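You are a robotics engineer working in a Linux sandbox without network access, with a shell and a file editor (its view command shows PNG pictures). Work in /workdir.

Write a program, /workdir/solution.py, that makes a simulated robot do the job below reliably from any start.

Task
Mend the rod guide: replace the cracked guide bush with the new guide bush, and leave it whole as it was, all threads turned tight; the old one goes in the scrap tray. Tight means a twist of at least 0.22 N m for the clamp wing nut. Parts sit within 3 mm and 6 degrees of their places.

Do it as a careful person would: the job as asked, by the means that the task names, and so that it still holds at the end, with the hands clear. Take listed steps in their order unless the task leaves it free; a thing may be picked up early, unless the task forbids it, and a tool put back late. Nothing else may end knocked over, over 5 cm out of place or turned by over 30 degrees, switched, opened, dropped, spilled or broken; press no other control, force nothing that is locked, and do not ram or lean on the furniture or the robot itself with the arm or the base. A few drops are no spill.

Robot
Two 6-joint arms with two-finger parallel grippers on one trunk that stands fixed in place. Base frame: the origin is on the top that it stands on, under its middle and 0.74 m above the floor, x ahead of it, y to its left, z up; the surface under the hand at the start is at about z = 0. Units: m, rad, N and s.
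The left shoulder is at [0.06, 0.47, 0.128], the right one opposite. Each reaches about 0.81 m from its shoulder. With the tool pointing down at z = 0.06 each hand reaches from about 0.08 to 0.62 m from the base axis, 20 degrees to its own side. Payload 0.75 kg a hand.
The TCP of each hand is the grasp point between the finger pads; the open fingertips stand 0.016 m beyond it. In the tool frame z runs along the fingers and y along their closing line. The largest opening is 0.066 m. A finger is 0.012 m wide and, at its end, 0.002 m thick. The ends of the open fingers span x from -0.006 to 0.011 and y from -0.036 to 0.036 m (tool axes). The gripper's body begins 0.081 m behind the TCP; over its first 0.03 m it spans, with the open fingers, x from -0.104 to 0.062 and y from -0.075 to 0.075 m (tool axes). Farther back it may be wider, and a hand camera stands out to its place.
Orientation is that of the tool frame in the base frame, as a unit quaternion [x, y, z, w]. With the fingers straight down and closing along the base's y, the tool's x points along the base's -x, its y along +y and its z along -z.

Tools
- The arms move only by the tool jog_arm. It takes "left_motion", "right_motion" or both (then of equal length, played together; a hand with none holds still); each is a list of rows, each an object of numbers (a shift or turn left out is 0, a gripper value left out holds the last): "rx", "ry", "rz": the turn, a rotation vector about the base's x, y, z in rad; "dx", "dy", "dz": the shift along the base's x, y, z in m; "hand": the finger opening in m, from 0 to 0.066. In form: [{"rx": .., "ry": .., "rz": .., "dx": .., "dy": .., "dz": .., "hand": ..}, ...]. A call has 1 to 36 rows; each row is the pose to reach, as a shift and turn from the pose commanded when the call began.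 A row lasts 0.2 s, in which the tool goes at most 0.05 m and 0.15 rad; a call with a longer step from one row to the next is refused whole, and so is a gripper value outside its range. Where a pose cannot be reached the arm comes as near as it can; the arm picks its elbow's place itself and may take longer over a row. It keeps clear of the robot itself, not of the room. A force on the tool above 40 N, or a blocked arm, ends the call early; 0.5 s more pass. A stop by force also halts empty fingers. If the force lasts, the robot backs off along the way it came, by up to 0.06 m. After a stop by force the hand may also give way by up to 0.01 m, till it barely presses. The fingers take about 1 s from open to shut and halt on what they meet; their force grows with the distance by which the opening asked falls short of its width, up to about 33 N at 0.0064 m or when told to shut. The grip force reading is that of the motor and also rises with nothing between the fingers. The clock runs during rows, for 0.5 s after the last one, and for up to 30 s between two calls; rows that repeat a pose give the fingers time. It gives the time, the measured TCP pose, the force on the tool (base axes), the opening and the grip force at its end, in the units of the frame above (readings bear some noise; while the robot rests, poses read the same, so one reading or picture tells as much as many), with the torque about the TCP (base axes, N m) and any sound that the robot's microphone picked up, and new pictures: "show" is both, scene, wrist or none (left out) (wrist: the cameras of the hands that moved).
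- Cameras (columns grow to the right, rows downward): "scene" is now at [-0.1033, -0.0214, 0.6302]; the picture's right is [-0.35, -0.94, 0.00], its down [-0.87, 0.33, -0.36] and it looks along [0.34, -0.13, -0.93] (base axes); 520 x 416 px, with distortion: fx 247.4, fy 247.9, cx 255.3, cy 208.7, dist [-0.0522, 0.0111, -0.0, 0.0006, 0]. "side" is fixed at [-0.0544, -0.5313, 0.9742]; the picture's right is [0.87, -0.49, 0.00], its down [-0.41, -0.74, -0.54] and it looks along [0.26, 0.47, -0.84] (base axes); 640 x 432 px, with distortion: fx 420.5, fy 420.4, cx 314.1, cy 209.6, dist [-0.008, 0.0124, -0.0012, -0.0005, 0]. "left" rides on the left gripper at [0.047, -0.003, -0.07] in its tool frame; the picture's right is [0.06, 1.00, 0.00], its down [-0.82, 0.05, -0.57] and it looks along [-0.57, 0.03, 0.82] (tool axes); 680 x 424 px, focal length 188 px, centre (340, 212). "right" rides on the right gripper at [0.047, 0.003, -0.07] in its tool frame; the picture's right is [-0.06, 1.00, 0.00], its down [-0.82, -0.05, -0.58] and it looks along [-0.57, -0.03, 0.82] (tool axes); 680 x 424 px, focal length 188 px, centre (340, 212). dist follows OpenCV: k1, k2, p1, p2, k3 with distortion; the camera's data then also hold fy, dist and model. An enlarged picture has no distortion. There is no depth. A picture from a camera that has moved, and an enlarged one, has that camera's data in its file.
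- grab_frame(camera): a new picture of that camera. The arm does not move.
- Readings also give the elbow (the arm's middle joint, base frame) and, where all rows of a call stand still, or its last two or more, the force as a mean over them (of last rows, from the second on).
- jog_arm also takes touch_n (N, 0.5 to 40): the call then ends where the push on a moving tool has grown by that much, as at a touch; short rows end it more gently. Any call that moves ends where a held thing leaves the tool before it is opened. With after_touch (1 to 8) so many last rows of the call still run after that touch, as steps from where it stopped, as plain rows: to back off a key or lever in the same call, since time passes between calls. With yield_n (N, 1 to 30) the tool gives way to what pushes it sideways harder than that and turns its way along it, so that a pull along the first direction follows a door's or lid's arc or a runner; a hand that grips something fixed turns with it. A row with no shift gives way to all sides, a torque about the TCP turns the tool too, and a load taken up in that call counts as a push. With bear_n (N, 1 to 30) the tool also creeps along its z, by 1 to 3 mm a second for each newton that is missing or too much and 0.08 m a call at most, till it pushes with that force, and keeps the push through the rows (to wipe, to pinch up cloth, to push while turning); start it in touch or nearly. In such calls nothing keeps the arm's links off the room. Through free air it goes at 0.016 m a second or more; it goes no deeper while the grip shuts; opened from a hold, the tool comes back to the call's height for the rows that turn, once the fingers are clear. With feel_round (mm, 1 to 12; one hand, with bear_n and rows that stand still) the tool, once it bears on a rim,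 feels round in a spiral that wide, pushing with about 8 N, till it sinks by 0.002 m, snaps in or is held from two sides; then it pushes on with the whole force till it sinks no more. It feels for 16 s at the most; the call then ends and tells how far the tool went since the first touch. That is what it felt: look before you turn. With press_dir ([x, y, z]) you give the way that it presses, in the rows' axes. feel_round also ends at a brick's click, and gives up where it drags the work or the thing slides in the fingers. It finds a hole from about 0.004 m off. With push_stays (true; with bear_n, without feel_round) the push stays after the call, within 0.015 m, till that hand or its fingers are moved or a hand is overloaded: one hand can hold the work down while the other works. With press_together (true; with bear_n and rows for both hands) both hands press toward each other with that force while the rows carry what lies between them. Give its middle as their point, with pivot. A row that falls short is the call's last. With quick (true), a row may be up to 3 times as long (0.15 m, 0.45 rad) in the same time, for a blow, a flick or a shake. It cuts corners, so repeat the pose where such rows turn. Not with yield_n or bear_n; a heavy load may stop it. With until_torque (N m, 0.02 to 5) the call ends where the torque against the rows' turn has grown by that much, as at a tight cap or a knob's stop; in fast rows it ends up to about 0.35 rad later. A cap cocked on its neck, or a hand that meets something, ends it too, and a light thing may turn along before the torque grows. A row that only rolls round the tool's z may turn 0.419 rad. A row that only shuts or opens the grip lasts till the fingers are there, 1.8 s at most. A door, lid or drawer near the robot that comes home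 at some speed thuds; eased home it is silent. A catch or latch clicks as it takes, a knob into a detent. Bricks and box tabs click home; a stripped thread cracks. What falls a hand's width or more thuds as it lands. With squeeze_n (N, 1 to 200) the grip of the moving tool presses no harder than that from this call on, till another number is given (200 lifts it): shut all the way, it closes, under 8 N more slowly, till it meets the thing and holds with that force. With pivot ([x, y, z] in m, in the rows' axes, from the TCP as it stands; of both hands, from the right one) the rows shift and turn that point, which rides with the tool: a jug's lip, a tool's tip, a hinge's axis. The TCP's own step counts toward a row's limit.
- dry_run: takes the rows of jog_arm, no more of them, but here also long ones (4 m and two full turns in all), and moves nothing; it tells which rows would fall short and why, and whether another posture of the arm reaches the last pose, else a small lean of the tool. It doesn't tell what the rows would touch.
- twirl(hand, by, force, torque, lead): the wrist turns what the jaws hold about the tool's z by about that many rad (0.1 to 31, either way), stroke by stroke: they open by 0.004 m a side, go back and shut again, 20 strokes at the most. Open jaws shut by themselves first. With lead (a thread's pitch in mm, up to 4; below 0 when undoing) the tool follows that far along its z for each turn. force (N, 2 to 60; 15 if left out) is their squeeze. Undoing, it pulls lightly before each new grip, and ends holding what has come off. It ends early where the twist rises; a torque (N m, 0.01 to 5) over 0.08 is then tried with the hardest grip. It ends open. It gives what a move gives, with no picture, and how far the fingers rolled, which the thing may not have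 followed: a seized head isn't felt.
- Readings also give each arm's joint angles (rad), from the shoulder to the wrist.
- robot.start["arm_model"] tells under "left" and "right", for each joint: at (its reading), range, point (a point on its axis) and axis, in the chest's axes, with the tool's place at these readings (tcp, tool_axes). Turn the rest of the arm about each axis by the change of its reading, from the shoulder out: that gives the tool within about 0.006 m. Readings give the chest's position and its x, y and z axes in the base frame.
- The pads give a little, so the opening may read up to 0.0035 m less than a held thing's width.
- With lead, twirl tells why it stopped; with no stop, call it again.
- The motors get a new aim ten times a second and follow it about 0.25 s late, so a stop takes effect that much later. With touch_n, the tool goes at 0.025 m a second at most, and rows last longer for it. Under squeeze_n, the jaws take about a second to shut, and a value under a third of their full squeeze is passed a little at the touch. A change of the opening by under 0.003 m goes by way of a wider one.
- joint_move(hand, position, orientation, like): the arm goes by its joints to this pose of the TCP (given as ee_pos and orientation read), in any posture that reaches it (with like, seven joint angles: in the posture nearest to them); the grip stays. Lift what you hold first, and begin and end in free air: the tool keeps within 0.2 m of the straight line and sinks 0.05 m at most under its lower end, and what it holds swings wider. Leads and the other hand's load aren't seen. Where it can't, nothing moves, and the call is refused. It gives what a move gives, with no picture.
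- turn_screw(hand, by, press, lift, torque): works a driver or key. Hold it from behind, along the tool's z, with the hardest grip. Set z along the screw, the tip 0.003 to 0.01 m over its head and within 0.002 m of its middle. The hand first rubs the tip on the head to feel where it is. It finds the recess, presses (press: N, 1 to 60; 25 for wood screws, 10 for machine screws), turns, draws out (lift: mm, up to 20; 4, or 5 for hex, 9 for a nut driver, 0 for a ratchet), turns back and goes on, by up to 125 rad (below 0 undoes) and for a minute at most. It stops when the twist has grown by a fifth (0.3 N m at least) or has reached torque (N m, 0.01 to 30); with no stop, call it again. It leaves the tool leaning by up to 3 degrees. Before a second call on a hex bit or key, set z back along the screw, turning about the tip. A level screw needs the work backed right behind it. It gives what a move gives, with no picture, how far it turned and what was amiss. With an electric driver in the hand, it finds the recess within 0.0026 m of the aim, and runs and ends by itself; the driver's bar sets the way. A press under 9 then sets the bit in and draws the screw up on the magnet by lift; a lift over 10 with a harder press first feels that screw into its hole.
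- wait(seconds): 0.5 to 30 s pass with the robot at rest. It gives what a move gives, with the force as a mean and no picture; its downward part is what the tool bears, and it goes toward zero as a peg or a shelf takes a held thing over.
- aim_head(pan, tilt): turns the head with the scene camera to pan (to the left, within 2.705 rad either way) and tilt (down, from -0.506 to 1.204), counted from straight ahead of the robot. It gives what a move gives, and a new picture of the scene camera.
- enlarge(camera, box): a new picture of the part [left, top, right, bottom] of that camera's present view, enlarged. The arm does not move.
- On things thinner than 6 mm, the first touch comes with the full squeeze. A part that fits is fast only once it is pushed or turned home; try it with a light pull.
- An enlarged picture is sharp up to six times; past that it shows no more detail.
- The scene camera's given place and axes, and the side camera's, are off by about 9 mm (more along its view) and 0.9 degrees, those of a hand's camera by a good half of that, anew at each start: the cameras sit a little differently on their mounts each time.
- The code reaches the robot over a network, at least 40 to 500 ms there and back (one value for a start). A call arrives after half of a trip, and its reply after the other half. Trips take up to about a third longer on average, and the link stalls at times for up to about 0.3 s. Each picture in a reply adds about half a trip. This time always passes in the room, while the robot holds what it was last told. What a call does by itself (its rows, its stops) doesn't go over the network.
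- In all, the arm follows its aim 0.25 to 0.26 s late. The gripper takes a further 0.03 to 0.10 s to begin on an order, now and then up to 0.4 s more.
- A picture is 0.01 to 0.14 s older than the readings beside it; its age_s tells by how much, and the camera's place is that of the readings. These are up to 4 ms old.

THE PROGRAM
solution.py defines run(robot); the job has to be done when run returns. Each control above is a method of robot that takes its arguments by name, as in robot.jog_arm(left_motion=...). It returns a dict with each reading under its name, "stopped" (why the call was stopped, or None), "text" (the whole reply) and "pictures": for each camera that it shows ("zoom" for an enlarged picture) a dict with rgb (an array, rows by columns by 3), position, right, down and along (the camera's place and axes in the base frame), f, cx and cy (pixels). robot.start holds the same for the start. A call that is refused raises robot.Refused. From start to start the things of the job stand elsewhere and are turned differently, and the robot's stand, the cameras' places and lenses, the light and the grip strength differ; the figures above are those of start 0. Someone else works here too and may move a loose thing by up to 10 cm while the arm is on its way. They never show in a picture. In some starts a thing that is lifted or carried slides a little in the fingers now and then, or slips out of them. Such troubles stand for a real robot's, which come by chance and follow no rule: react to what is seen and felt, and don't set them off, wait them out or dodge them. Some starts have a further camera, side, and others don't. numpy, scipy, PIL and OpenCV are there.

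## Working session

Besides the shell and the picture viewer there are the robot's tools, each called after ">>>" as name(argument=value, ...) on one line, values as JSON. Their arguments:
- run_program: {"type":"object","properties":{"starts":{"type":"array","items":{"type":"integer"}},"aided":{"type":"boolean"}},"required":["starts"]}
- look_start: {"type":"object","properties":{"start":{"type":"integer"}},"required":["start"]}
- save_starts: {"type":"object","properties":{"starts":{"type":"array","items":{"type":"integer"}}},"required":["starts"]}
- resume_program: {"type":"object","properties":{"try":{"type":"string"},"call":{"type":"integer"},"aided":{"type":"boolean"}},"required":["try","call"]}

Start 0 reads:
time_s: 0.0
left_ee_pos: [0.3948, 0.4688, 0.2018]
left_orientation: [0.003, 1.0, 0.001, -0.01]
left_contact_force: [1.1, -0.5, 0.6]
left_torque: [0.0, 0.01, 0.01]
left_width: 0.0659
left_gripper_force: 0.1
left_joint angles: [0.003, -0.065, 0.0, 1.733, -0.002, 1.492, -0.002]
left_elbow: [0.1015, 0.4696, 0.4326]
right_ee_pos: [0.3945, -0.4692, 0.2018]
right_orientation: [-0.003, 1.0, -0.001, -0.011]
right_contact_force: [-0.2, 0.2, -0.8]
right_torque: [0.0, 0.01, -0.02]
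right_width: 0.0659
right_gripper_force: 0.0
right_joint angles: [0.003, -0.065, 0.0, 1.735, -0.002, 1.492, -0.003]
right_elbow: [0.1011, -0.4707, 0.4301]
chest position: [0.0, -0.0002, 0.1281]
chest axes: [[1.0, 0.0, 0.0], [0.0, 1.0, 0.0], [0.0, 0.0, 1.0]]
head pan, tilt: [-0.361, 1.201]
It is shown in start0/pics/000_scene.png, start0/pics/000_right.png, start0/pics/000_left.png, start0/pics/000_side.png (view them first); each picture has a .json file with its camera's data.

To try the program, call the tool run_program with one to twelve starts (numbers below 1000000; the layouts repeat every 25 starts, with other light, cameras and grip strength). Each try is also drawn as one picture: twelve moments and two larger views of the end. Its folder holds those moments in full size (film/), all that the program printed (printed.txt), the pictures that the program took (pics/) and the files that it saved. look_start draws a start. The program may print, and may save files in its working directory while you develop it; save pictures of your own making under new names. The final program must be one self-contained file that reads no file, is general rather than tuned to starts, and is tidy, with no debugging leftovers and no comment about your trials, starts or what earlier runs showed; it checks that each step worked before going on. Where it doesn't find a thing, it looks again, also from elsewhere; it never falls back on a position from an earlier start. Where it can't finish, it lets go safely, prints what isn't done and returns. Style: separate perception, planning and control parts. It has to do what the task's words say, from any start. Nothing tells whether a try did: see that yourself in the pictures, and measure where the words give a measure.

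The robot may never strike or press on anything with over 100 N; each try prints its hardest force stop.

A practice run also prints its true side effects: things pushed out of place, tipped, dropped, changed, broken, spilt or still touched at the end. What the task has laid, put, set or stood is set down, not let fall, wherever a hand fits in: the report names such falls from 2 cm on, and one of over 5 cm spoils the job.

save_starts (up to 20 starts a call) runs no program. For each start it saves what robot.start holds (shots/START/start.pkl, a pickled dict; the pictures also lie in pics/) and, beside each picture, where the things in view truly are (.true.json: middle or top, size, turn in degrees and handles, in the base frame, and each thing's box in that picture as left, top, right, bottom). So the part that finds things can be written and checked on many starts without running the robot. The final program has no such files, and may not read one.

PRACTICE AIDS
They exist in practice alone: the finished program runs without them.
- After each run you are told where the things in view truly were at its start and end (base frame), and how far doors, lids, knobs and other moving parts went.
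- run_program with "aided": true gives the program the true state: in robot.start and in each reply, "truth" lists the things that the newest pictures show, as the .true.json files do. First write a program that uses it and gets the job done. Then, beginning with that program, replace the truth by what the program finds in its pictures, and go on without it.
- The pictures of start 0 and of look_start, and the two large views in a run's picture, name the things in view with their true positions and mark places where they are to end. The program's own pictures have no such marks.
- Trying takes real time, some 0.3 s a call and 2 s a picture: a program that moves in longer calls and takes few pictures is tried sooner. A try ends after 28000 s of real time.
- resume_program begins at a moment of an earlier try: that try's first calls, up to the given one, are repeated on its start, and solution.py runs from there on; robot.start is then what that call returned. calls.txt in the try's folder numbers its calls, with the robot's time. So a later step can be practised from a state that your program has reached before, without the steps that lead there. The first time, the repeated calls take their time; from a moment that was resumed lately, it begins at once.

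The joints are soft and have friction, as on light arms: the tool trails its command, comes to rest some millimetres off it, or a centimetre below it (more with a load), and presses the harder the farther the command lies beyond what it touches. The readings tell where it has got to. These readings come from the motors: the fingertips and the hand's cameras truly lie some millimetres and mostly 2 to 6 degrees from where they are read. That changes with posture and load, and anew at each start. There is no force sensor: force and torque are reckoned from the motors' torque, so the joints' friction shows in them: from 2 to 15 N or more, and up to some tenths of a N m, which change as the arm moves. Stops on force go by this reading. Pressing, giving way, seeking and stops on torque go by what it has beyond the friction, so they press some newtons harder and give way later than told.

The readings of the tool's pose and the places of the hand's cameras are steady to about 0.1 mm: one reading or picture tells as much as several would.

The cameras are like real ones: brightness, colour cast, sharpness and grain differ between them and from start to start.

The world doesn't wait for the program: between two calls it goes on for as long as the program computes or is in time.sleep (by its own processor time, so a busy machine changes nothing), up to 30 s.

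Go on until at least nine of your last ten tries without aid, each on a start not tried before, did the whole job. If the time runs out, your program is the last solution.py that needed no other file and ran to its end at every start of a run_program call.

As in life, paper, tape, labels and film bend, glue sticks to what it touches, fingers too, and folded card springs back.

```bash
cd /workdir; ls -laR . | head -50; cat start0/pics/*.json; nproc; free -g; python3 --version; python3 -c "import cv2, scipy, numpy; print(cv2.__version__, scipy.__version__, numpy.__version__)"; pip list 2>/dev/null
```

```text
.:
total 16
drwxr-xr-x  4 agent agent 4096 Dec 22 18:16 .
drwxr-xr-x 22 root  root  4096 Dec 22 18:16 ..
drwxr-xr-x  2 agent agent 4096 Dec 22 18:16 pics
drwxr-xr-x  3 agent agent 4096 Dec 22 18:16 start0

./pics:
total 8
drwxr-xr-x 2 agent agent 4096 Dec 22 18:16 .
drwxr-xr-x 4 agent agent 4096 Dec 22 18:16 ..

./start0:
total 12
drwxr-xr-x 3 agent agent 4096 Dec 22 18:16 .
drwxr-xr-x 4 agent agent 4096 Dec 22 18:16 ..
drwxr-xr-x 2 agent agent 4096 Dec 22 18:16 pics

./start0/pics:
total 1352
drwxr-xr-x 2 agent agent   4096 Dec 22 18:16 .
drwxr-xr-x 3 agent agent   4096 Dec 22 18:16 ..
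-rw-r--r-- 1 agent agent    196 Jan  1  1970 000_left.json
-rw-r--r-- 1 agent agent 351860 Jan  1  1970 000_left.png
-rw-r--r-- 1 agent agent    199 Jan  1  1970 000_right.json
-rw-r--r-- 1 agent agent 301125 Jan  1  1970 000_right.png
-rw-r--r-- 1 agent agent    275 Jan  1  1970 000_scene.json
-rw-r--r-- 1 agent agent 305966 Jan  1  1970 000_scene.png
-rw-r--r-- 1 agent agent    278 Jan  1  1970 000_side.json
-rw-r--r-- 1 agent agent 395420 Jan  1  1970 000_side.png
{"position": [0.35, 0.4657, 0.2739], "right": [-0.0543, 0.9985, 0.0004], "down": [0.8283, 0.0448, 0.5586], "along": [0.5578, 0.0306, -0.8295], "f": 188.0, "cx": 340.0, "cy": 212.0, "age_s": 0.056}{"position": [0.3484, -0.466, 0.2724], "right": [0.054, 0.9985, -0.0045], "down": [0.8286, -0.0422, 0.5582], "along": [0.5572, -0.0339, -0.8296], "f": 188.0, "cx": 340.0, "cy": 212.0, "age_s": 0.039}{"position": [-0.1033, -0.0214, 0.6302], "right": [-0.3534, -0.9355, 0.0], "down": [-0.8719, 0.3294, -0.3624], "along": [0.339, -0.1281, -0.932], "f": 247.4, "cx": 255.3, "cy": 208.7, "fy": 247.9, "dist": [-0.0522, 0.0111, -0.0, 0.0006, 0], "model": "radial", "age_s": 0.055}{"position": [-0.0544, -0.5313, 0.9742], "right": [0.873, -0.4877, 0.0], "down": [-0.4115, -0.7366, -0.5368], "along": [0.2618, 0.4686, -0.8437], "f": 420.5, "cx": 314.1, "cy": 209.6, "fy": 420.4, "dist": [-0.008, 0.0124, -0.0012, -0.0005, 0], "model": "radial", "age_s": 0.027}2
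               total        used        free      shared  buff/cache   available
Mem:               3           0           3           0           0           3
Swap:              0           0           0
Python 3.13.15
4.12.0 1.16.1 2.3.5
```

View /workdir/start0/pics/000_scene.png

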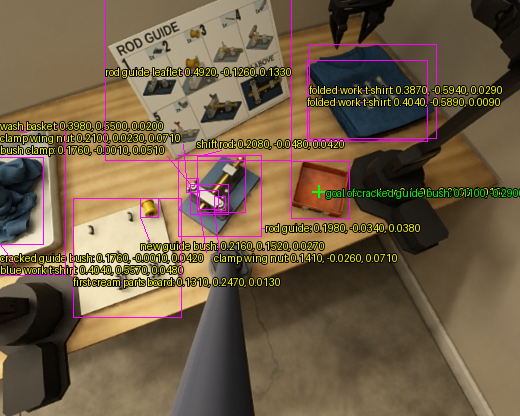

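View /workdir/start0/pics/000_right.png

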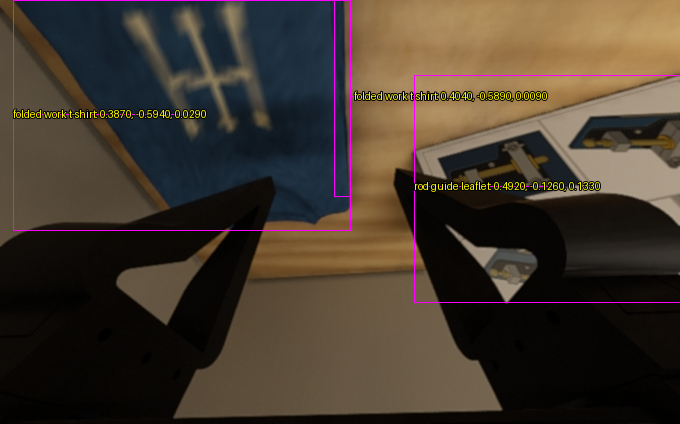

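View /workdir/start0/pics/000_left.png

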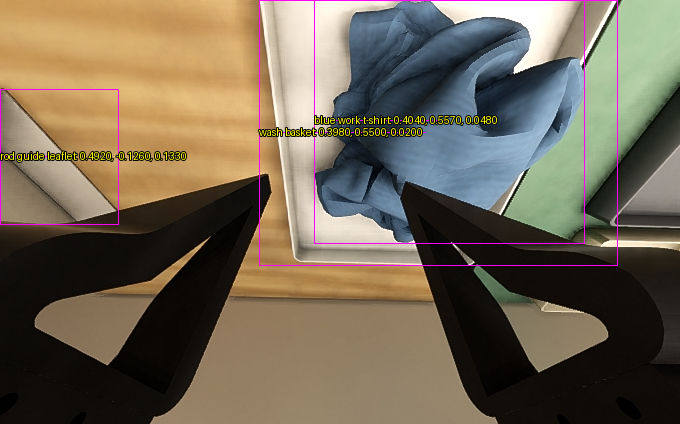

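View /workdir/start0/pics/000_side.png

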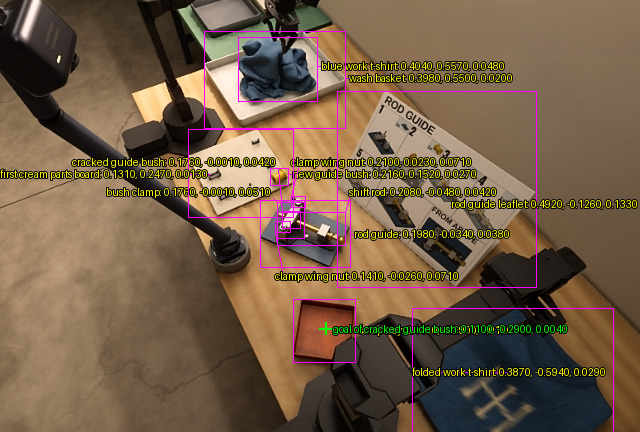

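>>> save_starts(starts=[0,1,2,3,4,5,6,7,8,9,10,11])

```text
shots/0: start.pkl, pics/000_scene.true.json, pics/000_right.true.json, pics/000_left.true.json, pics/000_side.true.json
shots/1: start.pkl, pics/000_scene.true.json, pics/000_right.true.json, pics/000_left.true.json, pics/000_side.true.json
shots/2: start.pkl, pics/000_scene.true.json, pics/000_right.true.json, pics/000_left.true.json, pics/000_side.true.json
shots/3: start.pkl, pics/000_scene.true.json, pics/000_right.true.json, pics/000_left.true.json, pics/000_side.true.json
shots/4: start.pkl, pics/000_scene.true.json, pics/000_right.true.json, pics/000_left.true.json, pics/000_side.true.json
shots/5: start.pkl, pics/000_scene.true.json, pics/000_right.true.json, pics/000_left.true.json, pics/000_side.true.json
shots/6: start.pkl, pics/000_scene.true.json, pics/000_right.true.json, pics/000_left.true.json, pics/000_side.true.json
shots/7: start.pkl, pics/000_scene.true.json, pics/000_right.true.json, pics/000_left.true.json, pics/000_side.true.json
shots/8: start.pkl, pics/000_scene.true.json, pics/000_right.true.json, pics/000_left.true.json, pics/000_side.true.json
shots/9: start.pkl, pics/000_scene.true.json, pics/000_right.true.json, pics/000_left.true.json, pics/000_side.true.json
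shots/10: start.pkl, pics/000_scene.true.json, pics/000_right.true.json, pics/000_left.true.json, pics/000_side.true.json
shots/11: start.pkl, pics/000_scene.true.json, pics/000_right.true.json, pics/000_left.true.json, pics/000_side.true.json
```

```bash
cd /workdir; cat > solution.py <<'EOF'
import numpy as np, pickle
from PIL import Image
def run(robot):
    s = robot.start
    print({k:v for k,v in s.items() if k!='pictures'})
    print(dir(robot))
    for cam, box in [('scene',[100,0,300,160]),('scene',[170,145,270,245]),('scene',[70,190,190,320]),('side',[340,85,540,290]),('side',[255,185,355,270]),('side',[185,125,300,220]), ('scene',[100,20,200,100]),('scene',[190,0,290,80]),('scene',[130,80,230,160]),('scene',[200,50,300,130])]:
        r = robot.enlarge(camera=cam, box=box)
        print({k:v for k,v in r.items() if k!='pictures'})
        print({k:(v if k!='rgb' else v.shape) for k,v in r['pictures']['zoom'].items()})
EOF
```

```text
(no output)
```

>>> run_program(starts=[0], aided=true)

```text
start 0: the program ran to its end; ended at 2 s after 10 calls; force stops 0; side effects: none; picture: runs/002_start0/film.png
truly, at the start (base frame, m): rod guide middle [0.198, -0.034, 0.038], turned -55.0 degrees; new guide bush middle [0.216, 0.152, 0.027], turned 9.0 degrees; shift rod middle [0.208, -0.048, 0.042], turned -55.0 degrees; bush clamp middle [0.176, -0.001, 0.051], turned -55.0 degrees; clamp wing nut middle [0.141, -0.026, 0.071], turned -55.0 degrees; clamp wing nut middle [0.21, 0.023, 0.071], turned -55.0 degrees; cracked guide bush middle [0.176, -0.001, 0.042], turned -55.0 degrees; scrap tray top [0.11, -0.29, 0.004], turned -127.0 degrees; blue work t-shirt middle [0.404, 0.557, 0.048], its own corners (two of the hem,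 then the upper outer ends) [[0.42, 0.581, 0.071], [0.314, 0.531, 0.005], [0.39, 0.574, 0.005], [0.468, 0.439, 0.005]], the middle of its top edge [0.419, 0.511, 0.01], 13% lying open; wash basket middle [0.398, 0.55, 0.02], turned -90.0 degrees; folded work t-shirt middle [0.387, -0.594, 0.029], turned -89.0 degrees; folded work t-shirt middle [0.404, -0.589, 0.009], turned -91.0 degrees; rod guide leaflet middle [0.492, -0.126, 0.133], turned -77.0 degrees; scrap tray middle [0.11, -0.29, 0.015], turned -127.0 degrees; first cream parts board middle [0.131, 0.247, 0.013], turned -91.0 degrees
truly, at the end (base frame, m): rod guide middle [0.198, -0.034, 0.038], turned -55.0 degrees; new guide bush middle [0.216, 0.152, 0.027], turned 9.0 degrees; shift rod middle [0.208, -0.048, 0.042], turned -55.0 degrees; bush clamp middle [0.176, -0.001, 0.051], turned -55.0 degrees; clamp wing nut middle [0.141, -0.026, 0.071], turned -55.0 degrees; clamp wing nut middle [0.21, 0.023, 0.071], turned -55.0 degrees; cracked guide bush middle [0.176, -0.001, 0.042], turned -55.0 degrees; scrap tray top [0.11, -0.29, 0.004], turned -127.0 degrees; blue work t-shirt middle [0.404, 0.557, 0.048], its own corners (two of the hem, then the upper outer ends) [[0.42, 0.581, 0.071], [0.314, 0.531, 0.005], [0.39, 0.574, 0.005], [0.468, 0.439, 0.005]], the middle of its top edge [0.419, 0.511, 0.01], 13% lying open; wash basket middle [0.398, 0.55, 0.02], turned -90.0 degrees; folded work t-shirt middle [0.387, -0.594, 0.029], turned -89.0 degrees; folded work t-shirt middle [0.404, -0.589, 0.009], turned -91.0 degrees; rod guide leaflet middle [0.492, -0.126, 0.133], turned -77.0 degrees; scrap tray middle [0.11, -0.29, 0.015], turned -127.0 degrees; first cream parts board middle [0.131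, 0.247, 0.013], turned -91.0 degrees
, 'yaw': -55.0, 'tilt': 0, 'foot_top_z': [0.0, 0.075]}, {'name': 'new guide bush', 'centre': [0.216, 0.152, 0.027], 'size': [0.035, 0.034, 0.034], 'yaw': 9.0, 'tilt': 0, 'foot_top_z': [0.01, 0.044]}, {'name': 'shift rod', 'centre': [0.208, -0.048, 0.042], 'size': [0.193, 0.022, 0.022], 'yaw': -55.0, 'tilt': 0, 'foot_top_z': [0.031, 0.053]}, {'name': 'bush clamp', 'centre': [0.176, -0.001, 0.051], 'size': [0.024, 0.108, 0.017], 'yaw': -55.0, 'tilt': 0, 'foot_top_z': [0.042, 0.059]}, {'name': 'clamp wing nut', 'centre': [0.141, -0.026, 0.071], 'size': [0.04, 0.018, 0.024], 'yaw': -55.0, 'tilt': 0, 'foot_top_z': [0.059, 0.083]}, {'name': 'clamp wing nut', 'centre': [0.21, 0.023, 0.071], 'size': [0.04, 0.018, 0.024], 'yaw': -55.0, 'tilt': 0, 'foot_top_z': [0.059, 0.083]}, {'name': 'cracked guide bush', 'centre': [0.176, -0.001, 0.042], 'size': [0.035, 0.034, 0.034], 'yaw': -55.0, 'tilt': 0, 'foot_top_z': [0.025, 0.059]}, {'name': 'scrap tray', 'top': [0.11, -0.29, 0.004], 'size': [0.12, 0.12], 'yaw': -127.0}, {'name': 'blue work t-shirt', 'centre': [0.404, 0.557, 0.048], 'corners': [[0.279, 0.481, 0.017], [0.493, 0.443, 0.014], [0.528, 0.561, 0.031], [0.346, 0.648, 0.108]], 'top_z': 0.147, 'own_corners': [[0.42, 0.581, 0.071], [0.314, 0.531, 0.005], [0.39, 0.574, 0.005], [0.468, 0.439, 0.005]], 'lies_open': 0.13, 'neck': [0.419, 0.511, 0.01]}, {'name': 'wash basket', 'centre': [0.398, 0.55, 0.02], 'size': [0.31, 0.39, 0.04], 'yaw': -90.0, 'tilt': 0, 'foot_top_z': [0.0, 0.04]}, {'name': 'folded work t-shirt', 'centre': [0.387, -0.594, 0.029], 'size': [0.286, 0.372, 0.02], 'yaw': -89.0, 'tilt': 0, 'foot_top_z': [0.02, 0.039]}, {'name': 'folded work t-shirt', 'centre': [0.404, -0.589, 0.009], 'size': [0.286, 0.372, 0.02], 'yaw': -91.0, 'tilt':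 0, 'foot_top_z': [-0.004, 0.022]}, {'name': 'rod guide leaflet', 'centre': [0.492, -0.126, 0.133], 'size': [0.42, 0.193, 0.265], 'yaw': -77.0, 'tilt': 0, 'foot_top_z': [0.0, 0.265]}, {'name': 'scrap tray', 'centre': [0.11, -0.29, 0.015], 'size': [0.13, 0.13, 0.03], 'yaw': -127.0, 'tilt': 0, 'foot_top_z': [0.0, 0.03]}, {'name': 'first cream parts board', 'centre': [0.131, 0.247, 0.013], 'size': [0.24, 0.23, 0.026], 'yaw': -91.0, 'tilt': 0, 'foot_top_z': [0.0, 0.026]}]}
{'position': array([-0.1033, -0.0214,  0.6302]), 'right': array([-0.3534, -0.9355,  0.    ]), 'down': array([-0.8719,  0.3294, -0.3624]), 'along': array([ 0.339 , -0.1281, -0.932 ]), 'f': 1241.1, 'cx': 287.6, 'cy': 813.0, 'age_s': 0.038, 'rgb': (417, 520, 3)}
```

```bash
cd /workdir; ls -R runs/002_start0; head -c 3500 runs/002_start0/printed.txt; echo; cat runs/002_start0/calls.txt; cat shots/0/pics/000_scene.true.json
```

```text
runs/002_start0:
calls.txt
film
film.png
pics
printed.txt
solution.py

runs/002_start0/film:
00_0s.png
01_0s.png
02_0s.png
03_0s.png
04_0s.png
05_0s.png
06_2s.png
07_2s.png
08_2s.png
09_2s.png
10_2s.png
11_2s.png

runs/002_start0/pics:
000_left.json
000_left.png
000_right.json
000_right.png
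000_scene.json
000_scene.png
000_side.json
000_side.png
001_zoom.json
001_zoom.png
002_zoom.json
002_zoom.png
003_zoom.json
003_zoom.png
004_zoom.json
004_zoom.png
005_zoom.json
005_zoom.png
006_zoom.json
006_zoom.png
007_zoom.json
007_zoom.png
008_zoom.json
008_zoom.png
009_zoom.json
009_zoom.png
010_zoom.json
010_zoom.png
{'stopped': None, 'text': 'time_s: 0.0\nleft_ee_pos: [0.3948, 0.4688, 0.2018]\nleft_orientation: [0.003, 1.0, 0.001, -0.01]\nleft_contact_force: [1.1, -0.5, 0.6]\nleft_torque: [0.0, 0.01, 0.01]\nleft_width: 0.0659\nleft_gripper_force: 0.1\nleft_joint angles: [0.003, -0.065, 0.0, 1.733, -0.002, 1.492, -0.002]\nleft_elbow: [0.1015, 0.4696, 0.4326]\nright_ee_pos: [0.3945, -0.4692, 0.2018]\nright_orientation: [-0.003, 1.0, -0.001, -0.011]\nright_contact_force: [-0.2, 0.2, -0.8]\nright_torque: [0.0, 0.01, -0.02]\nright_width: 0.0659\nright_gripper_force: 0.0\nright_joint angles: [0.003, -0.065, 0.0, 1.735, -0.002, 1.492, -0.003]\nright_elbow: [0.1011, -0.4707, 0.4301]\nchest position: [0.0, -0.0002, 0.1281]\nchest axes: [[1.0, 0.0, 0.0], [0.0, 1.0, 0.0], [0.0, 0.0, 1.0]]\nhead pan, tilt: [-0.361, 1.201]', 'time_s': 0.0, 'left_ee_pos': [0.3948, 0.4688, 0.2018], 'left_orientation': [0.003, 1.0, 0.001, -0.01], 'left_contact_force': [1.1, -0.5, 0.6], 'left_torque': [0.0, 0.01, 0.01], 'left_width': 0.0659, 'left_gripper_force': 0.1, 'left_joint angles': [0.003, -0.065, 0.0, 1.733, -0.002, 1.492, -0.002], 'left_elbow': [0.1015, 0.4696, 0.4326], 'right_ee_pos': [0.3945, -0.4692, 0.2018], 'right_orientation': [-0.003, 1.0, -0.001, -0.011], 'right_contact_force': [-0.2, 0.2, -0.8], 'right_torque': [0.0, 0.01, -0.02], 'right_width': 0.0659, 'right_gripper_force': 0.0, 'right_joint angles': [0.003, -0.065, 0.0, 1.735, -0.002, 1.492, -0.003], 'right_elbow': [0.1011, -0.4707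, 0.4301], 'chest position': [0.0, -0.0002, 0.1281], 'chest axes': [[1.0, 0.0, 0.0], [0.0, 1.0, 0.0], [0.0, 0.0, 1.0]], 'head pan, tilt': [-0.361, 1.201], 'truth': [{'name': 'rod guide', 'centre': [0.198, -0.034, 0.038], 'size': [0.2, 0.13, 0.075], 'yaw': -55.0, 'tilt': 0, 'foot_top_z': [0.0, 0.075]}, {'name': 'new guide bush', 'centre': [0.216, 0.152, 0.027], 'size': [0.035, 0.034, 0.034], 'yaw': 9.0, 'tilt': 0, 'foot_top_z': [0.01, 0.044]}, {'name': 'shift rod', 'centre': [0.208, -0.048, 0.042], 'size': [0.193, 0.022, 0.022], 'yaw': -55.0, 'tilt': 0, 'foot_top_z': [0.031, 0.053]}, {'name': 'bush clamp', 'centre': [0.176, -0.001, 0.051], 'size': [0.024, 0.108, 0.017], 'yaw': -55.0, 'tilt': 0, 'foot_top_z': [0.042, 0.059]}, {'name': 'clamp wing nut', 'centre': [0.141, -0.026, 0.071], 'size': [0.04, 0.018, 0.024], 'yaw': -55.0, 'tilt': 0, 'foot_top_z': [0.059, 0.083]}, {'name': 'clamp wing nut', 'centre': [0.21, 0.023, 0.071], 'size': [0.04, 0.018, 0.024], 'yaw': -55.0, 'tilt': 0, 'foot_top_z': [0.059, 0.083]}, {'name': 'cracked guide bush', 'centre': [0.176, -0.001, 0.042], 'size': [0.035, 0.034, 0.034], 'yaw': -55.0, 'tilt': 0, 'foot_top_z': [0.025, 0.059]}, {'name': 'scrap tray', 'top': [0.11, -0.29, 0.004], 'size': [0.12, 0.12], 'yaw': -127.0}, {'name': 'blue work t-shirt', 'centre': [0.404, 0.557, 0.048], 'corners': [[0.279, 0.481, 0.017], [0.493, 0.443, 0.014], [0.528, 0.561, 0.031], [0.346, 0.648, 0.108]], 'top_z': 0.147, 'own_corners': [[0.42, 0.581, 0.071], [0.314, 0.531, 0.005], [0.39, 0.574, 0.005], [0.468, 0.439, 0.005]], 'lies_open': 0.13, 'neck': [0.419, 0.511, 0.01]}, {'name': 'wash basket', 'centre': [0.398, 0.55, 0.02], 'size': [0.31, 0.39, 0.04], 'yaw': -90.0, 'tilt': 0, 'foot_top_z': [0.0, 0.04]}, {'name': 'folded work t-shirt', 'centre': [0.387, -0.594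, 0.029], 'size': [0.286, 0.372, 0.02], 'yaw': -89.0, 'tilt': 0, 'foot_top_z': [0.02, 0.039]}, {'name': 'folded work t-shirt', 'centre': [0.404, -0.589, 0.009], 'size': [0.286, 0.372, 0.02], 'yaw': -91.0, 'tilt': 0, 'f
1 0.1 s enlarge
2 0.3 s enlarge
3 0.4 s enlarge
4 0.6 s enlarge
5 0.8 s enlarge
6 1.0 s enlarge
7 1.2 s enlarge
8 1.3 s enlarge
9 1.5 s enlarge
10 1.7 s enlarge
{"time_s": 0.0, "things": [{"name": "rod guide", "centre": [0.198, -0.034, 0.038], "size": [0.2, 0.13, 0.075], "yaw": -55.0, "tilt": 0, "foot_top_z": [0.0, 0.075], "box": [178, 155, 261, 236]}, {"name": "new guide bush", "centre": [0.216, 0.152, 0.027], "size": [0.035, 0.034, 0.034], "yaw": 9.0, "tilt": 0, "foot_top_z": [0.01, 0.044], "box": [140, 198, 158, 217]}, {"name": "shift rod", "centre": [0.208, -0.048, 0.042], "size": [0.193, 0.022, 0.022], "yaw": -55.0, "tilt": 0, "foot_top_z": [0.031, 0.053], "box": [197, 156, 245, 212]}, {"name": "bush clamp", "centre": [0.176, -0.001, 0.051], "size": [0.024, 0.108, 0.017], "yaw": -55.0, "tilt": 0, "foot_top_z": [0.042, 0.059], "box": [190, 184, 228, 214]}, {"name": "clamp wing nut", "centre": [0.141, -0.026, 0.071], "size": [0.04, 0.018, 0.024], "yaw": -55.0, "tilt": 0, "foot_top_z": [0.059, 0.083], "box": [214, 196, 225, 210]}, {"name": "clamp wing nut", "centre": [0.21, 0.023, 0.071], "size": [0.04, 0.018, 0.024], "yaw": -55.0, "tilt": 0, "foot_top_z": [0.059, 0.083], "box": [186, 178, 198, 192]}, {"name": "cracked guide bush", "centre": [0.176, -0.001, 0.042], "size": [0.035, 0.034, 0.034], "yaw": -55.0, "tilt": 0, "foot_top_z": [0.025, 0.059], "box": [199, 190, 218, 209]}, {"name": "scrap tray", "top": [0.11, -0.29, 0.004], "size": [0.12, 0.12], "yaw": -127.0}, {"name": "blue work t-shirt", "centre": [0.404, 0.557, 0.048], "corners": [[0.279, 0.481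, 0.017], [0.493, 0.443, 0.014], [0.528, 0.561, 0.031], [0.346, 0.648, 0.108]], "top_z": 0.147, "own_corners": [[0.42, 0.581, 0.071], [0.314, 0.531, 0.005], [0.39, 0.574, 0.005], [0.468, 0.439, 0.005]], "lies_open": 0.13, "neck": [0.419, 0.511, 0.01], "box": [-12, 157, 43, 244]}, {"name": "wash basket", "centre": [0.398, 0.55, 0.02], "size": [0.31, 0.39, 0.04], "yaw": -90.0, "tilt": 0, "foot_top_z": [0.0, 0.04], "box": [-12, 127, 65, 275]}, {"name": "folded work t-shirt", "centre": [0.387, -0.594, 0.029], "size": [0.286, 0.372, 0.02], "yaw": -89.0, "tilt": 0, "foot_top_z": [0.02, 0.039], "box": [309, 44, 436, 138]}, {"name": "folded work t-shirt", "centre": [0.404, -0.589, 0.009], "size": [0.286, 0.372, 0.02], "yaw": -91.0, "tilt": 0, "foot_top_z": [-0.004, 0.022], "box": [307, 60, 427, 141]}, {"name": "rod guide leaflet", "centre": [0.492, -0.126, 0.133], "size": [0.42, 0.193, 0.265], "yaw": -77.0, "tilt": 0, "foot_top_z": [0.0, 0.265], "box": [105, -10, 291, 160]}, {"name": "scrap tray", "centre": [0.11, -0.29, 0.015], "size": [0.13, 0.13, 0.03], "yaw": -127.0, "tilt": 0, "foot_top_z": [0.0, 0.03], "box": [291, 161, 349, 218]}, {"name": "first cream parts board", "centre": [0.131, 0.247, 0.013], "size": [0.24, 0.23, 0.026], "yaw": -91.0, "tilt": 0, "foot_top_z": [0.0, 0.026], "box": [73, 198, 181, 317]}]}
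```

View /workdir/runs/002_start0/pics/001_zoom.png

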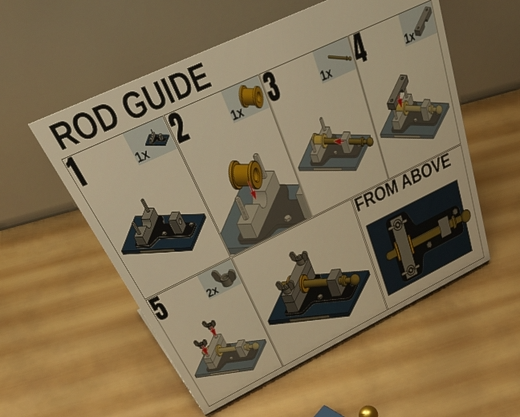

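View /workdir/runs/002_start0/pics/002_zoom.png

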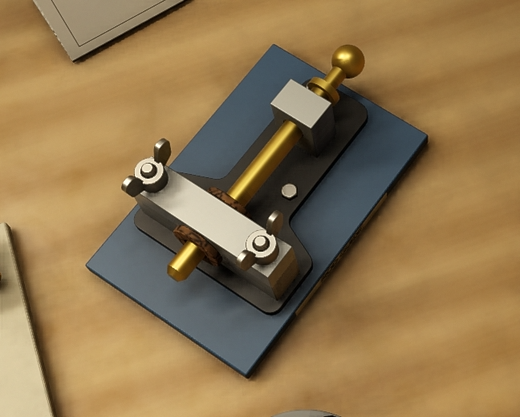

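View /workdir/runs/002_start0/pics/003_zoom.png

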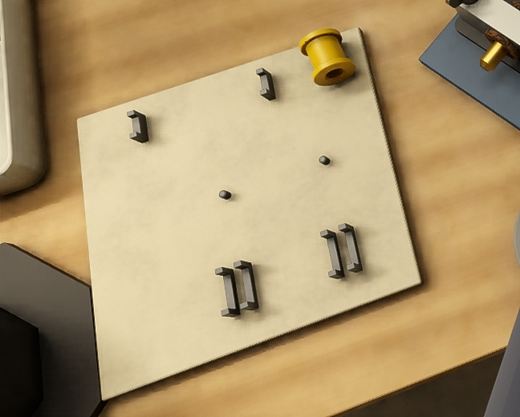

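View /workdir/runs/002_start0/pics/004_zoom.png

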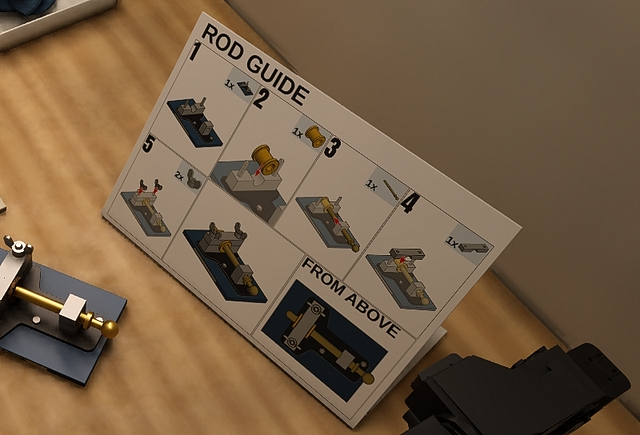

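View /workdir/runs/002_start0/pics/005_zoom.png

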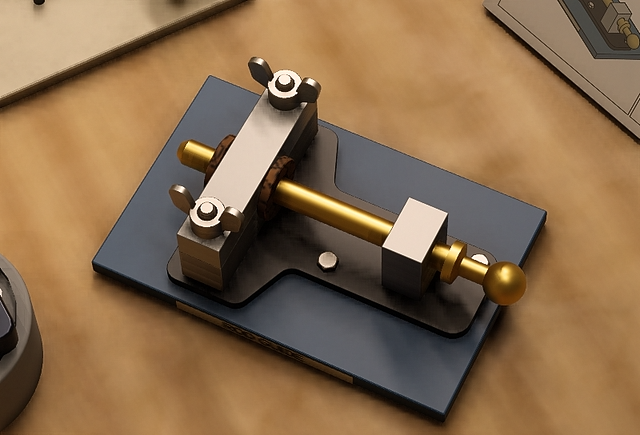

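View /workdir/runs/002_start0/film.png

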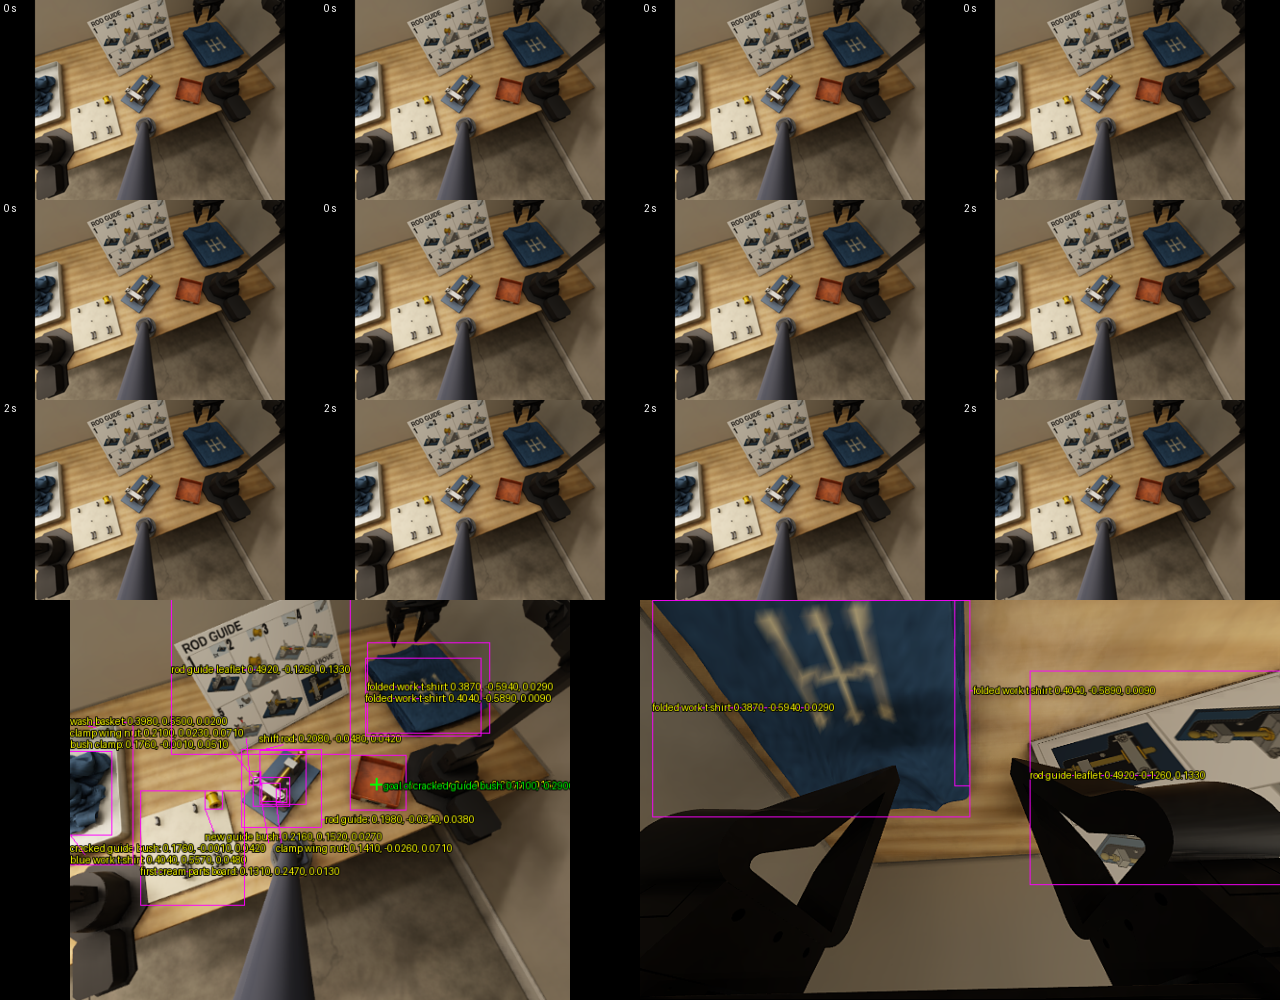

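```bash
cd /workdir; mkdir -p tmp; python3 - <<'EOF'
from PIL import Image
import json,glob
ims=[Image.open(f'runs/002_start0/pics/{i:03d}_zoom.png') for i in (7,8,9,10)]
W=Image.new('RGB',(1100,900))
for k,im in enumerate(ims): W.paste(im,((k%2)*550,(k//2)*450))
W.save('tmp/a.png')
W=Image.new('RGB',(520*3,416*4))
for s in range(12):
    W.paste(Image.open(f'shots/{s}/pics/000_scene.png'),((s%3)*520,(s//3)*416))
W.save('tmp/b.png')
for s in range(12):
    t=json.load(open(f'shots/{s}/pics/000_scene.true.json'))
    print(s)
    for th in t['things']:
        if 'shirt' in th['name']: continue
        print('   ',th['name'],th.get('centre',th.get('top')),th.get('size'),th.get('yaw'),th.get('tilt'))
EOF
```

```text
0
    rod guide [0.198, -0.034, 0.038] [0.2, 0.13, 0.075] -55.0 0
    new guide bush [0.216, 0.152, 0.027] [0.035, 0.034, 0.034] 9.0 0
    shift rod [0.208, -0.048, 0.042] [0.193, 0.022, 0.022] -55.0 0
    bush clamp [0.176, -0.001, 0.051] [0.024, 0.108, 0.017] -55.0 0
    clamp wing nut [0.141, -0.026, 0.071] [0.04, 0.018, 0.024] -55.0 0
    clamp wing nut [0.21, 0.023, 0.071] [0.04, 0.018, 0.024] -55.0 0
    cracked guide bush [0.176, -0.001, 0.042] [0.035, 0.034, 0.034] -55.0 0
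    scrap tray [0.11, -0.29, 0.004] [0.12, 0.12] -127.0 None
    wash basket [0.398, 0.55, 0.02] [0.31, 0.39, 0.04] -90.0 0
    rod guide leaflet [0.492, -0.126, 0.133] [0.42, 0.193, 0.265] -77.0 0
    scrap tray [0.11, -0.29, 0.015] [0.13, 0.13, 0.03] -127.0 0
    first cream parts board [0.131, 0.247, 0.013] [0.24, 0.23, 0.026] -91.0 0
1
    rod guide [0.155, -0.042, 0.038] [0.2, 0.13, 0.075] -71.0 0
    new guide bush [0.195, 0.177, 0.027] [0.035, 0.034, 0.034] -17.0 0
    shift rod [0.161, -0.057, 0.042] [0.193, 0.022, 0.022] -71.0 0
    bush clamp [0.142, -0.004, 0.051] [0.024, 0.108, 0.017] -71.0 0
    clamp wing nut [0.102, -0.018, 0.071] [0.04, 0.018, 0.024] -71.0 0
    clamp wing nut [0.181, 0.01, 0.071] [0.04, 0.018, 0.024] -71.0 0
    cracked guide bush [0.142, -0.004, 0.042] [0.035, 0.034, 0.034] -71.0 0
    scrap tray [0.232, -0.299, 0.004] [0.12, 0.12] -55.0 None
    wash basket [0.398, 0.55, 0.02] [0.31, 0.39, 0.04] -90.0 0
    scrap tray [0.232, -0.299, 0.015] [0.13, 0.13, 0.03] -55.0 0
    first cream parts board [0.195, 0.224, 0.013] [0.24, 0.23, 0.026] -96.0 0
    rod guide leaflet [0.515, -0.11, 0.133] [0.42, 0.193, 0.265] -87.0 0
2
    rod guide [0.219, -0.058, 0.038] [0.2, 0.13, 0.075] -132.0 0
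    new guide bush [-0.023, 0.135, 0.017] [0.035, 0.034, 0.034] -34.0 0
    shift rod [0.208, -0.07, 0.042] [0.193, 0.022, 0.022] -132.0 0
    bush clamp [0.246, -0.028, 0.051] [0.024, 0.108, 0.017] -132.0 0
    clamp wing nut [0.214, 0.0, 0.071] [0.04, 0.018, 0.024] -132.0 0
    clamp wing nut [0.277, -0.057, 0.071] [0.04, 0.018, 0.024] -132.0 0
    cracked guide bush [0.246, -0.028, 0.042] [0.035, 0.034, 0.034] -132.0 0
    scrap tray [0.113, -0.266, 0.004] [0.12, 0.12] -99.0 None
    rod guide leaflet [0.525, 0.006, 0.133] [0.42, 0.193, 0.265] -105.0 0
    first cream parts board [0.18, 0.249, 0.013] [0.24, 0.23, 0.026] -93.0 0
    scrap tray [0.113, -0.266, 0.015] [0.13, 0.13, 0.03] -99.0 0
3
    rod guide [0.235, -0.029, 0.038] [0.2, 0.13, 0.075] -104.0 0
    new guide bush [0.224, 0.143, 0.027] [0.035, 0.034, 0.034] 4.0 0
    shift rod [0.231, -0.045, 0.042] [0.193, 0.022, 0.022] -104.0 0
    bush clamp [0.244, 0.01, 0.051] [0.024, 0.108, 0.017] -104.0 0
    clamp wing nut [0.204, 0.02, 0.071] [0.04, 0.018, 0.024] -104.0 0
    clamp wing nut [0.285, 0.0, 0.071] [0.04, 0.018, 0.024] -104.0 0
    cracked guide bush [0.244, 0.01, 0.042] [0.035, 0.034, 0.034] -104.0 0
    scrap tray [0.06, -0.289, 0.004] [0.12, 0.12] -108.0 None
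    rod guide leaflet [0.502, -0.104, 0.133] [0.42, 0.193, 0.265] -93.0 0
    first cream parts board [0.226, 0.238, 0.013] [0.24, 0.23, 0.026] -81.0 0
    scrap tray [0.06, -0.289, 0.015] [0.13, 0.13, 0.03] -108.0 0
4
    rod guide [0.196, -0.039, 0.038] [0.2, 0.13, 0.075] -63.0 0
    new guide bush [0.121, 0.196, 0.027] [0.035, 0.034, 0.034] -158.0 0
    shift rod [0.204, -0.054, 0.042] [0.193, 0.022, 0.022] -63.0 0
    bush clamp [0.178, -0.003, 0.051] [0.024, 0.108, 0.017] -63.0 0
    clamp wing nut [0.141, -0.023, 0.071] [0.04, 0.018, 0.024] -63.0 0
    clamp wing nut [0.215, 0.016, 0.071] [0.04, 0.018, 0.024] -63.0 0
    cracked guide bush [0.178, -0.003, 0.042] [0.035, 0.034, 0.034] -63.0 0
    scrap tray [0.185, -0.285, 0.004] [0.12, 0.12] -121.0 None
    wash basket [0.398, 0.55, 0.02] [0.31, 0.39, 0.04] -90.0 0
    scrap tray [0.185, -0.285, 0.015] [0.13, 0.13, 0.03] -121.0 0
    rod guide leaflet [0.48, -0.008, 0.133] [0.42, 0.193, 0.265] -104.0 0
5
    rod guide [0.301, -0.084, 0.038] [0.2, 0.13, 0.075] -88.0 0
    new guide bush [0.23, 0.082, 0.017] [0.035, 0.034, 0.034] 34.0 0
    shift rod [0.302, -0.101, 0.042] [0.193, 0.022, 0.022] -88.0 0
    bush clamp [0.3, -0.044, 0.051] [0.024, 0.108, 0.017] -88.0 0
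    clamp wing nut [0.258, -0.046, 0.071] [0.04, 0.018, 0.024] -88.0 0
    clamp wing nut [0.342, -0.043, 0.071] [0.04, 0.018, 0.024] -88.0 0
    cracked guide bush [0.3, -0.044, 0.042] [0.035, 0.034, 0.034] -88.0 0
    scrap tray [0.121, -0.147, 0.004] [0.12, 0.12] -117.0 None
    rod guide leaflet [0.494, -0.028, 0.133] [0.42, 0.193, 0.265] -89.0 0
    scrap tray [0.121, -0.147, 0.015] [0.13, 0.13, 0.03] -117.0 0
    first cream parts board [0.095, 0.284, 0.013] [0.24, 0.23, 0.026] -92.0 0
6
    rod guide [0.197, -0.031, 0.038] [0.2, 0.13, 0.075] -122.0 0
    new guide bush [0.243, 0.125, 0.022] [0.035, 0.034, 0.034] -17.0 20
    shift rod [0.189, -0.045, 0.042] [0.193, 0.022, 0.022] -122.0 0
    bush clamp [0.218, 0.003, 0.051] [0.024, 0.108, 0.017] -122.0 0
    clamp wing nut [0.183, 0.026, 0.071] [0.04, 0.018, 0.024] -122.0 0
    clamp wing nut [0.254, -0.019, 0.071] [0.04, 0.018, 0.024] -122.0 0
    cracked guide bush [0.218, 0.003, 0.042] [0.035, 0.034, 0.034] -122.0 0
    scrap tray [0.151, -0.292, 0.004] [0.12, 0.12] -84.0 None
    rod guide leaflet [0.441, 0.031, 0.133] [0.42, 0.193, 0.265] -96.0 0
    scrap tray [0.151, -0.292, 0.015] [0.13, 0.13, 0.03] -84.0 0
    first cream parts board [0.126, 0.241, 0.013] [0.24, 0.23, 0.026] -92.0 0
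7
    rod guide [0.262, -0.039, 0.038] [0.2, 0.13, 0.075] -88.0 0
    new guide bush [0.15, -0.028, 0.017] [0.035, 0.034, 0.034] -28.0 0
    shift rod [0.262, -0.055, 0.042] [0.193, 0.022, 0.022] -88.0 0
    bush clamp [0.261, 0.001, 0.051] [0.024, 0.108, 0.017] -88.0 0
    clamp wing nut [0.219, 0.0, 0.071] [0.04, 0.018, 0.024] -88.0 0
    clamp wing nut [0.303, 0.003, 0.071] [0.04, 0.018, 0.024] -88.0 0
    cracked guide bush [0.261, 0.001, 0.042] [0.035, 0.034, 0.034] -88.0 0
    scrap tray [0.065, -0.215, 0.004] [0.12, 0.12] -123.0 None
    rod guide leaflet [0.479, -0.132, 0.133] [0.42, 0.193, 0.265] -89.0 0
    first cream parts board [0.181, 0.23, 0.013] [0.24, 0.23, 0.026] -77.0 0
    scrap tray [0.065, -0.215, 0.015] [0.13, 0.13, 0.03] -123.0 0
8
    rod guide [0.246, -0.053, 0.038] [0.2, 0.13, 0.075] -53.0 0
    new guide bush [0.229, 0.127, 0.024] [0.035, 0.034, 0.034] -94.0 12
    shift rod [0.256, -0.067, 0.042] [0.193, 0.022, 0.022] -53.0 0
    bush clamp [0.222, -0.022, 0.051] [0.024, 0.108, 0.017] -53.0 0
    clamp wing nut [0.189, -0.047, 0.071] [0.04, 0.018, 0.024] -53.0 0
    clamp wing nut [0.255, 0.004, 0.071] [0.04, 0.018, 0.024] -53.0 0
    cracked guide bush [0.222, -0.022, 0.042] [0.035, 0.034, 0.034] -53.0 0
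    scrap tray [0.147, -0.289, 0.004] [0.12, 0.12] -51.0 None
    rod guide leaflet [0.521, 0.043, 0.133] [0.42, 0.193, 0.265] -90.0 0
    first cream parts board [0.152, 0.238, 0.013] [0.24, 0.23, 0.026] -87.0 0
    scrap tray [0.147, -0.289, 0.015] [0.13, 0.13, 0.03] -51.0 0
9
    rod guide [0.197, -0.01, 0.038] [0.2, 0.13, 0.075] -134.0 0
    new guide bush [0.227, 0.206, 0.027] [0.035, 0.034, 0.034] 28.0 0
    shift rod [0.185, -0.022, 0.042] [0.193, 0.022, 0.022] -134.0 0
    bush clamp [0.225, 0.019, 0.051] [0.024, 0.108, 0.017] -134.0 0
    clamp wing nut [0.195, 0.048, 0.071] [0.04, 0.018, 0.024] -134.0 0
    clamp wing nut [0.255, -0.011, 0.071] [0.04, 0.018, 0.024] -134.0 0
    cracked guide bush [0.225, 0.019, 0.042] [0.035, 0.034, 0.034] -134.0 0
    scrap tray [0.086, -0.23, 0.004] [0.12, 0.12] -93.0 None
    rod guide leaflet [0.467, 0.096, 0.133] [0.42, 0.193, 0.265] -94.0 0
    first cream parts board [0.191, 0.273, 0.013] [0.24, 0.23, 0.026] -87.0 0
    scrap tray [0.086, -0.23, 0.015] [0.13, 0.13, 0.03] -93.0 0
10
    rod guide [0.219, -0.048, 0.038] [0.2, 0.13, 0.075] -85.0 0
    new guide bush [-0.018, 0.125, 0.017] [0.035, 0.034, 0.034] -95.0 0
    shift rod [0.22, -0.064, 0.042] [0.193, 0.022, 0.022] -85.0 0
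    bush clamp [0.215, -0.008, 0.051] [0.024, 0.108, 0.017] -85.0 0
    clamp wing nut [0.173, -0.012, 0.071] [0.04, 0.018, 0.024] -85.0 0
    clamp wing nut [0.257, -0.004, 0.071] [0.04, 0.018, 0.024] -85.0 0
    cracked guide bush [0.215, -0.008, 0.042] [0.035, 0.034, 0.034] -85.0 0
    scrap tray [0.173, -0.323, 0.004] [0.12, 0.12] -98.0 None
    wash basket [0.398, 0.55, 0.02] [0.31, 0.39, 0.04] -90.0 0
    scrap tray [0.173, -0.323, 0.015] [0.13, 0.13, 0.03] -98.0 0
    first cream parts board [0.209, 0.223, 0.013] [0.24, 0.23, 0.026] -104.0 0
    rod guide leaflet [0.524, -0.077, 0.133] [0.42, 0.193, 0.265] -95.0 0
11
    rod guide [0.201, -0.129, 0.038] [0.2, 0.13, 0.075] -79.0 0
    new guide bush [0.28, 0.041, 0.017] [0.035, 0.034, 0.034] -85.0 0
    shift rod [0.204, -0.146, 0.042] [0.193, 0.022, 0.022] -79.0 0
    bush clamp [0.194, -0.09, 0.051] [0.024, 0.108, 0.017] -79.0 0
    clamp wing nut [0.153, -0.098, 0.071] [0.04, 0.018, 0.024] -79.0 0
    clamp wing nut [0.235, -0.082, 0.071] [0.04, 0.018, 0.024] -79.0 0
    cracked guide bush [0.194, -0.09, 0.042] [0.035, 0.034, 0.034] -79.0 0
    scrap tray [0.218, -0.356, 0.004] [0.12, 0.12] -101.0 None
    wash basket [0.398, 0.5, 0.02] [0.31, 0.39, 0.04] -90.0 0
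    scrap tray [0.218, -0.356, 0.015] [0.13, 0.13, 0.03] -101.0 0
    first cream parts board [0.156, 0.206, 0.013] [0.24, 0.23, 0.026] -89.0 0
```

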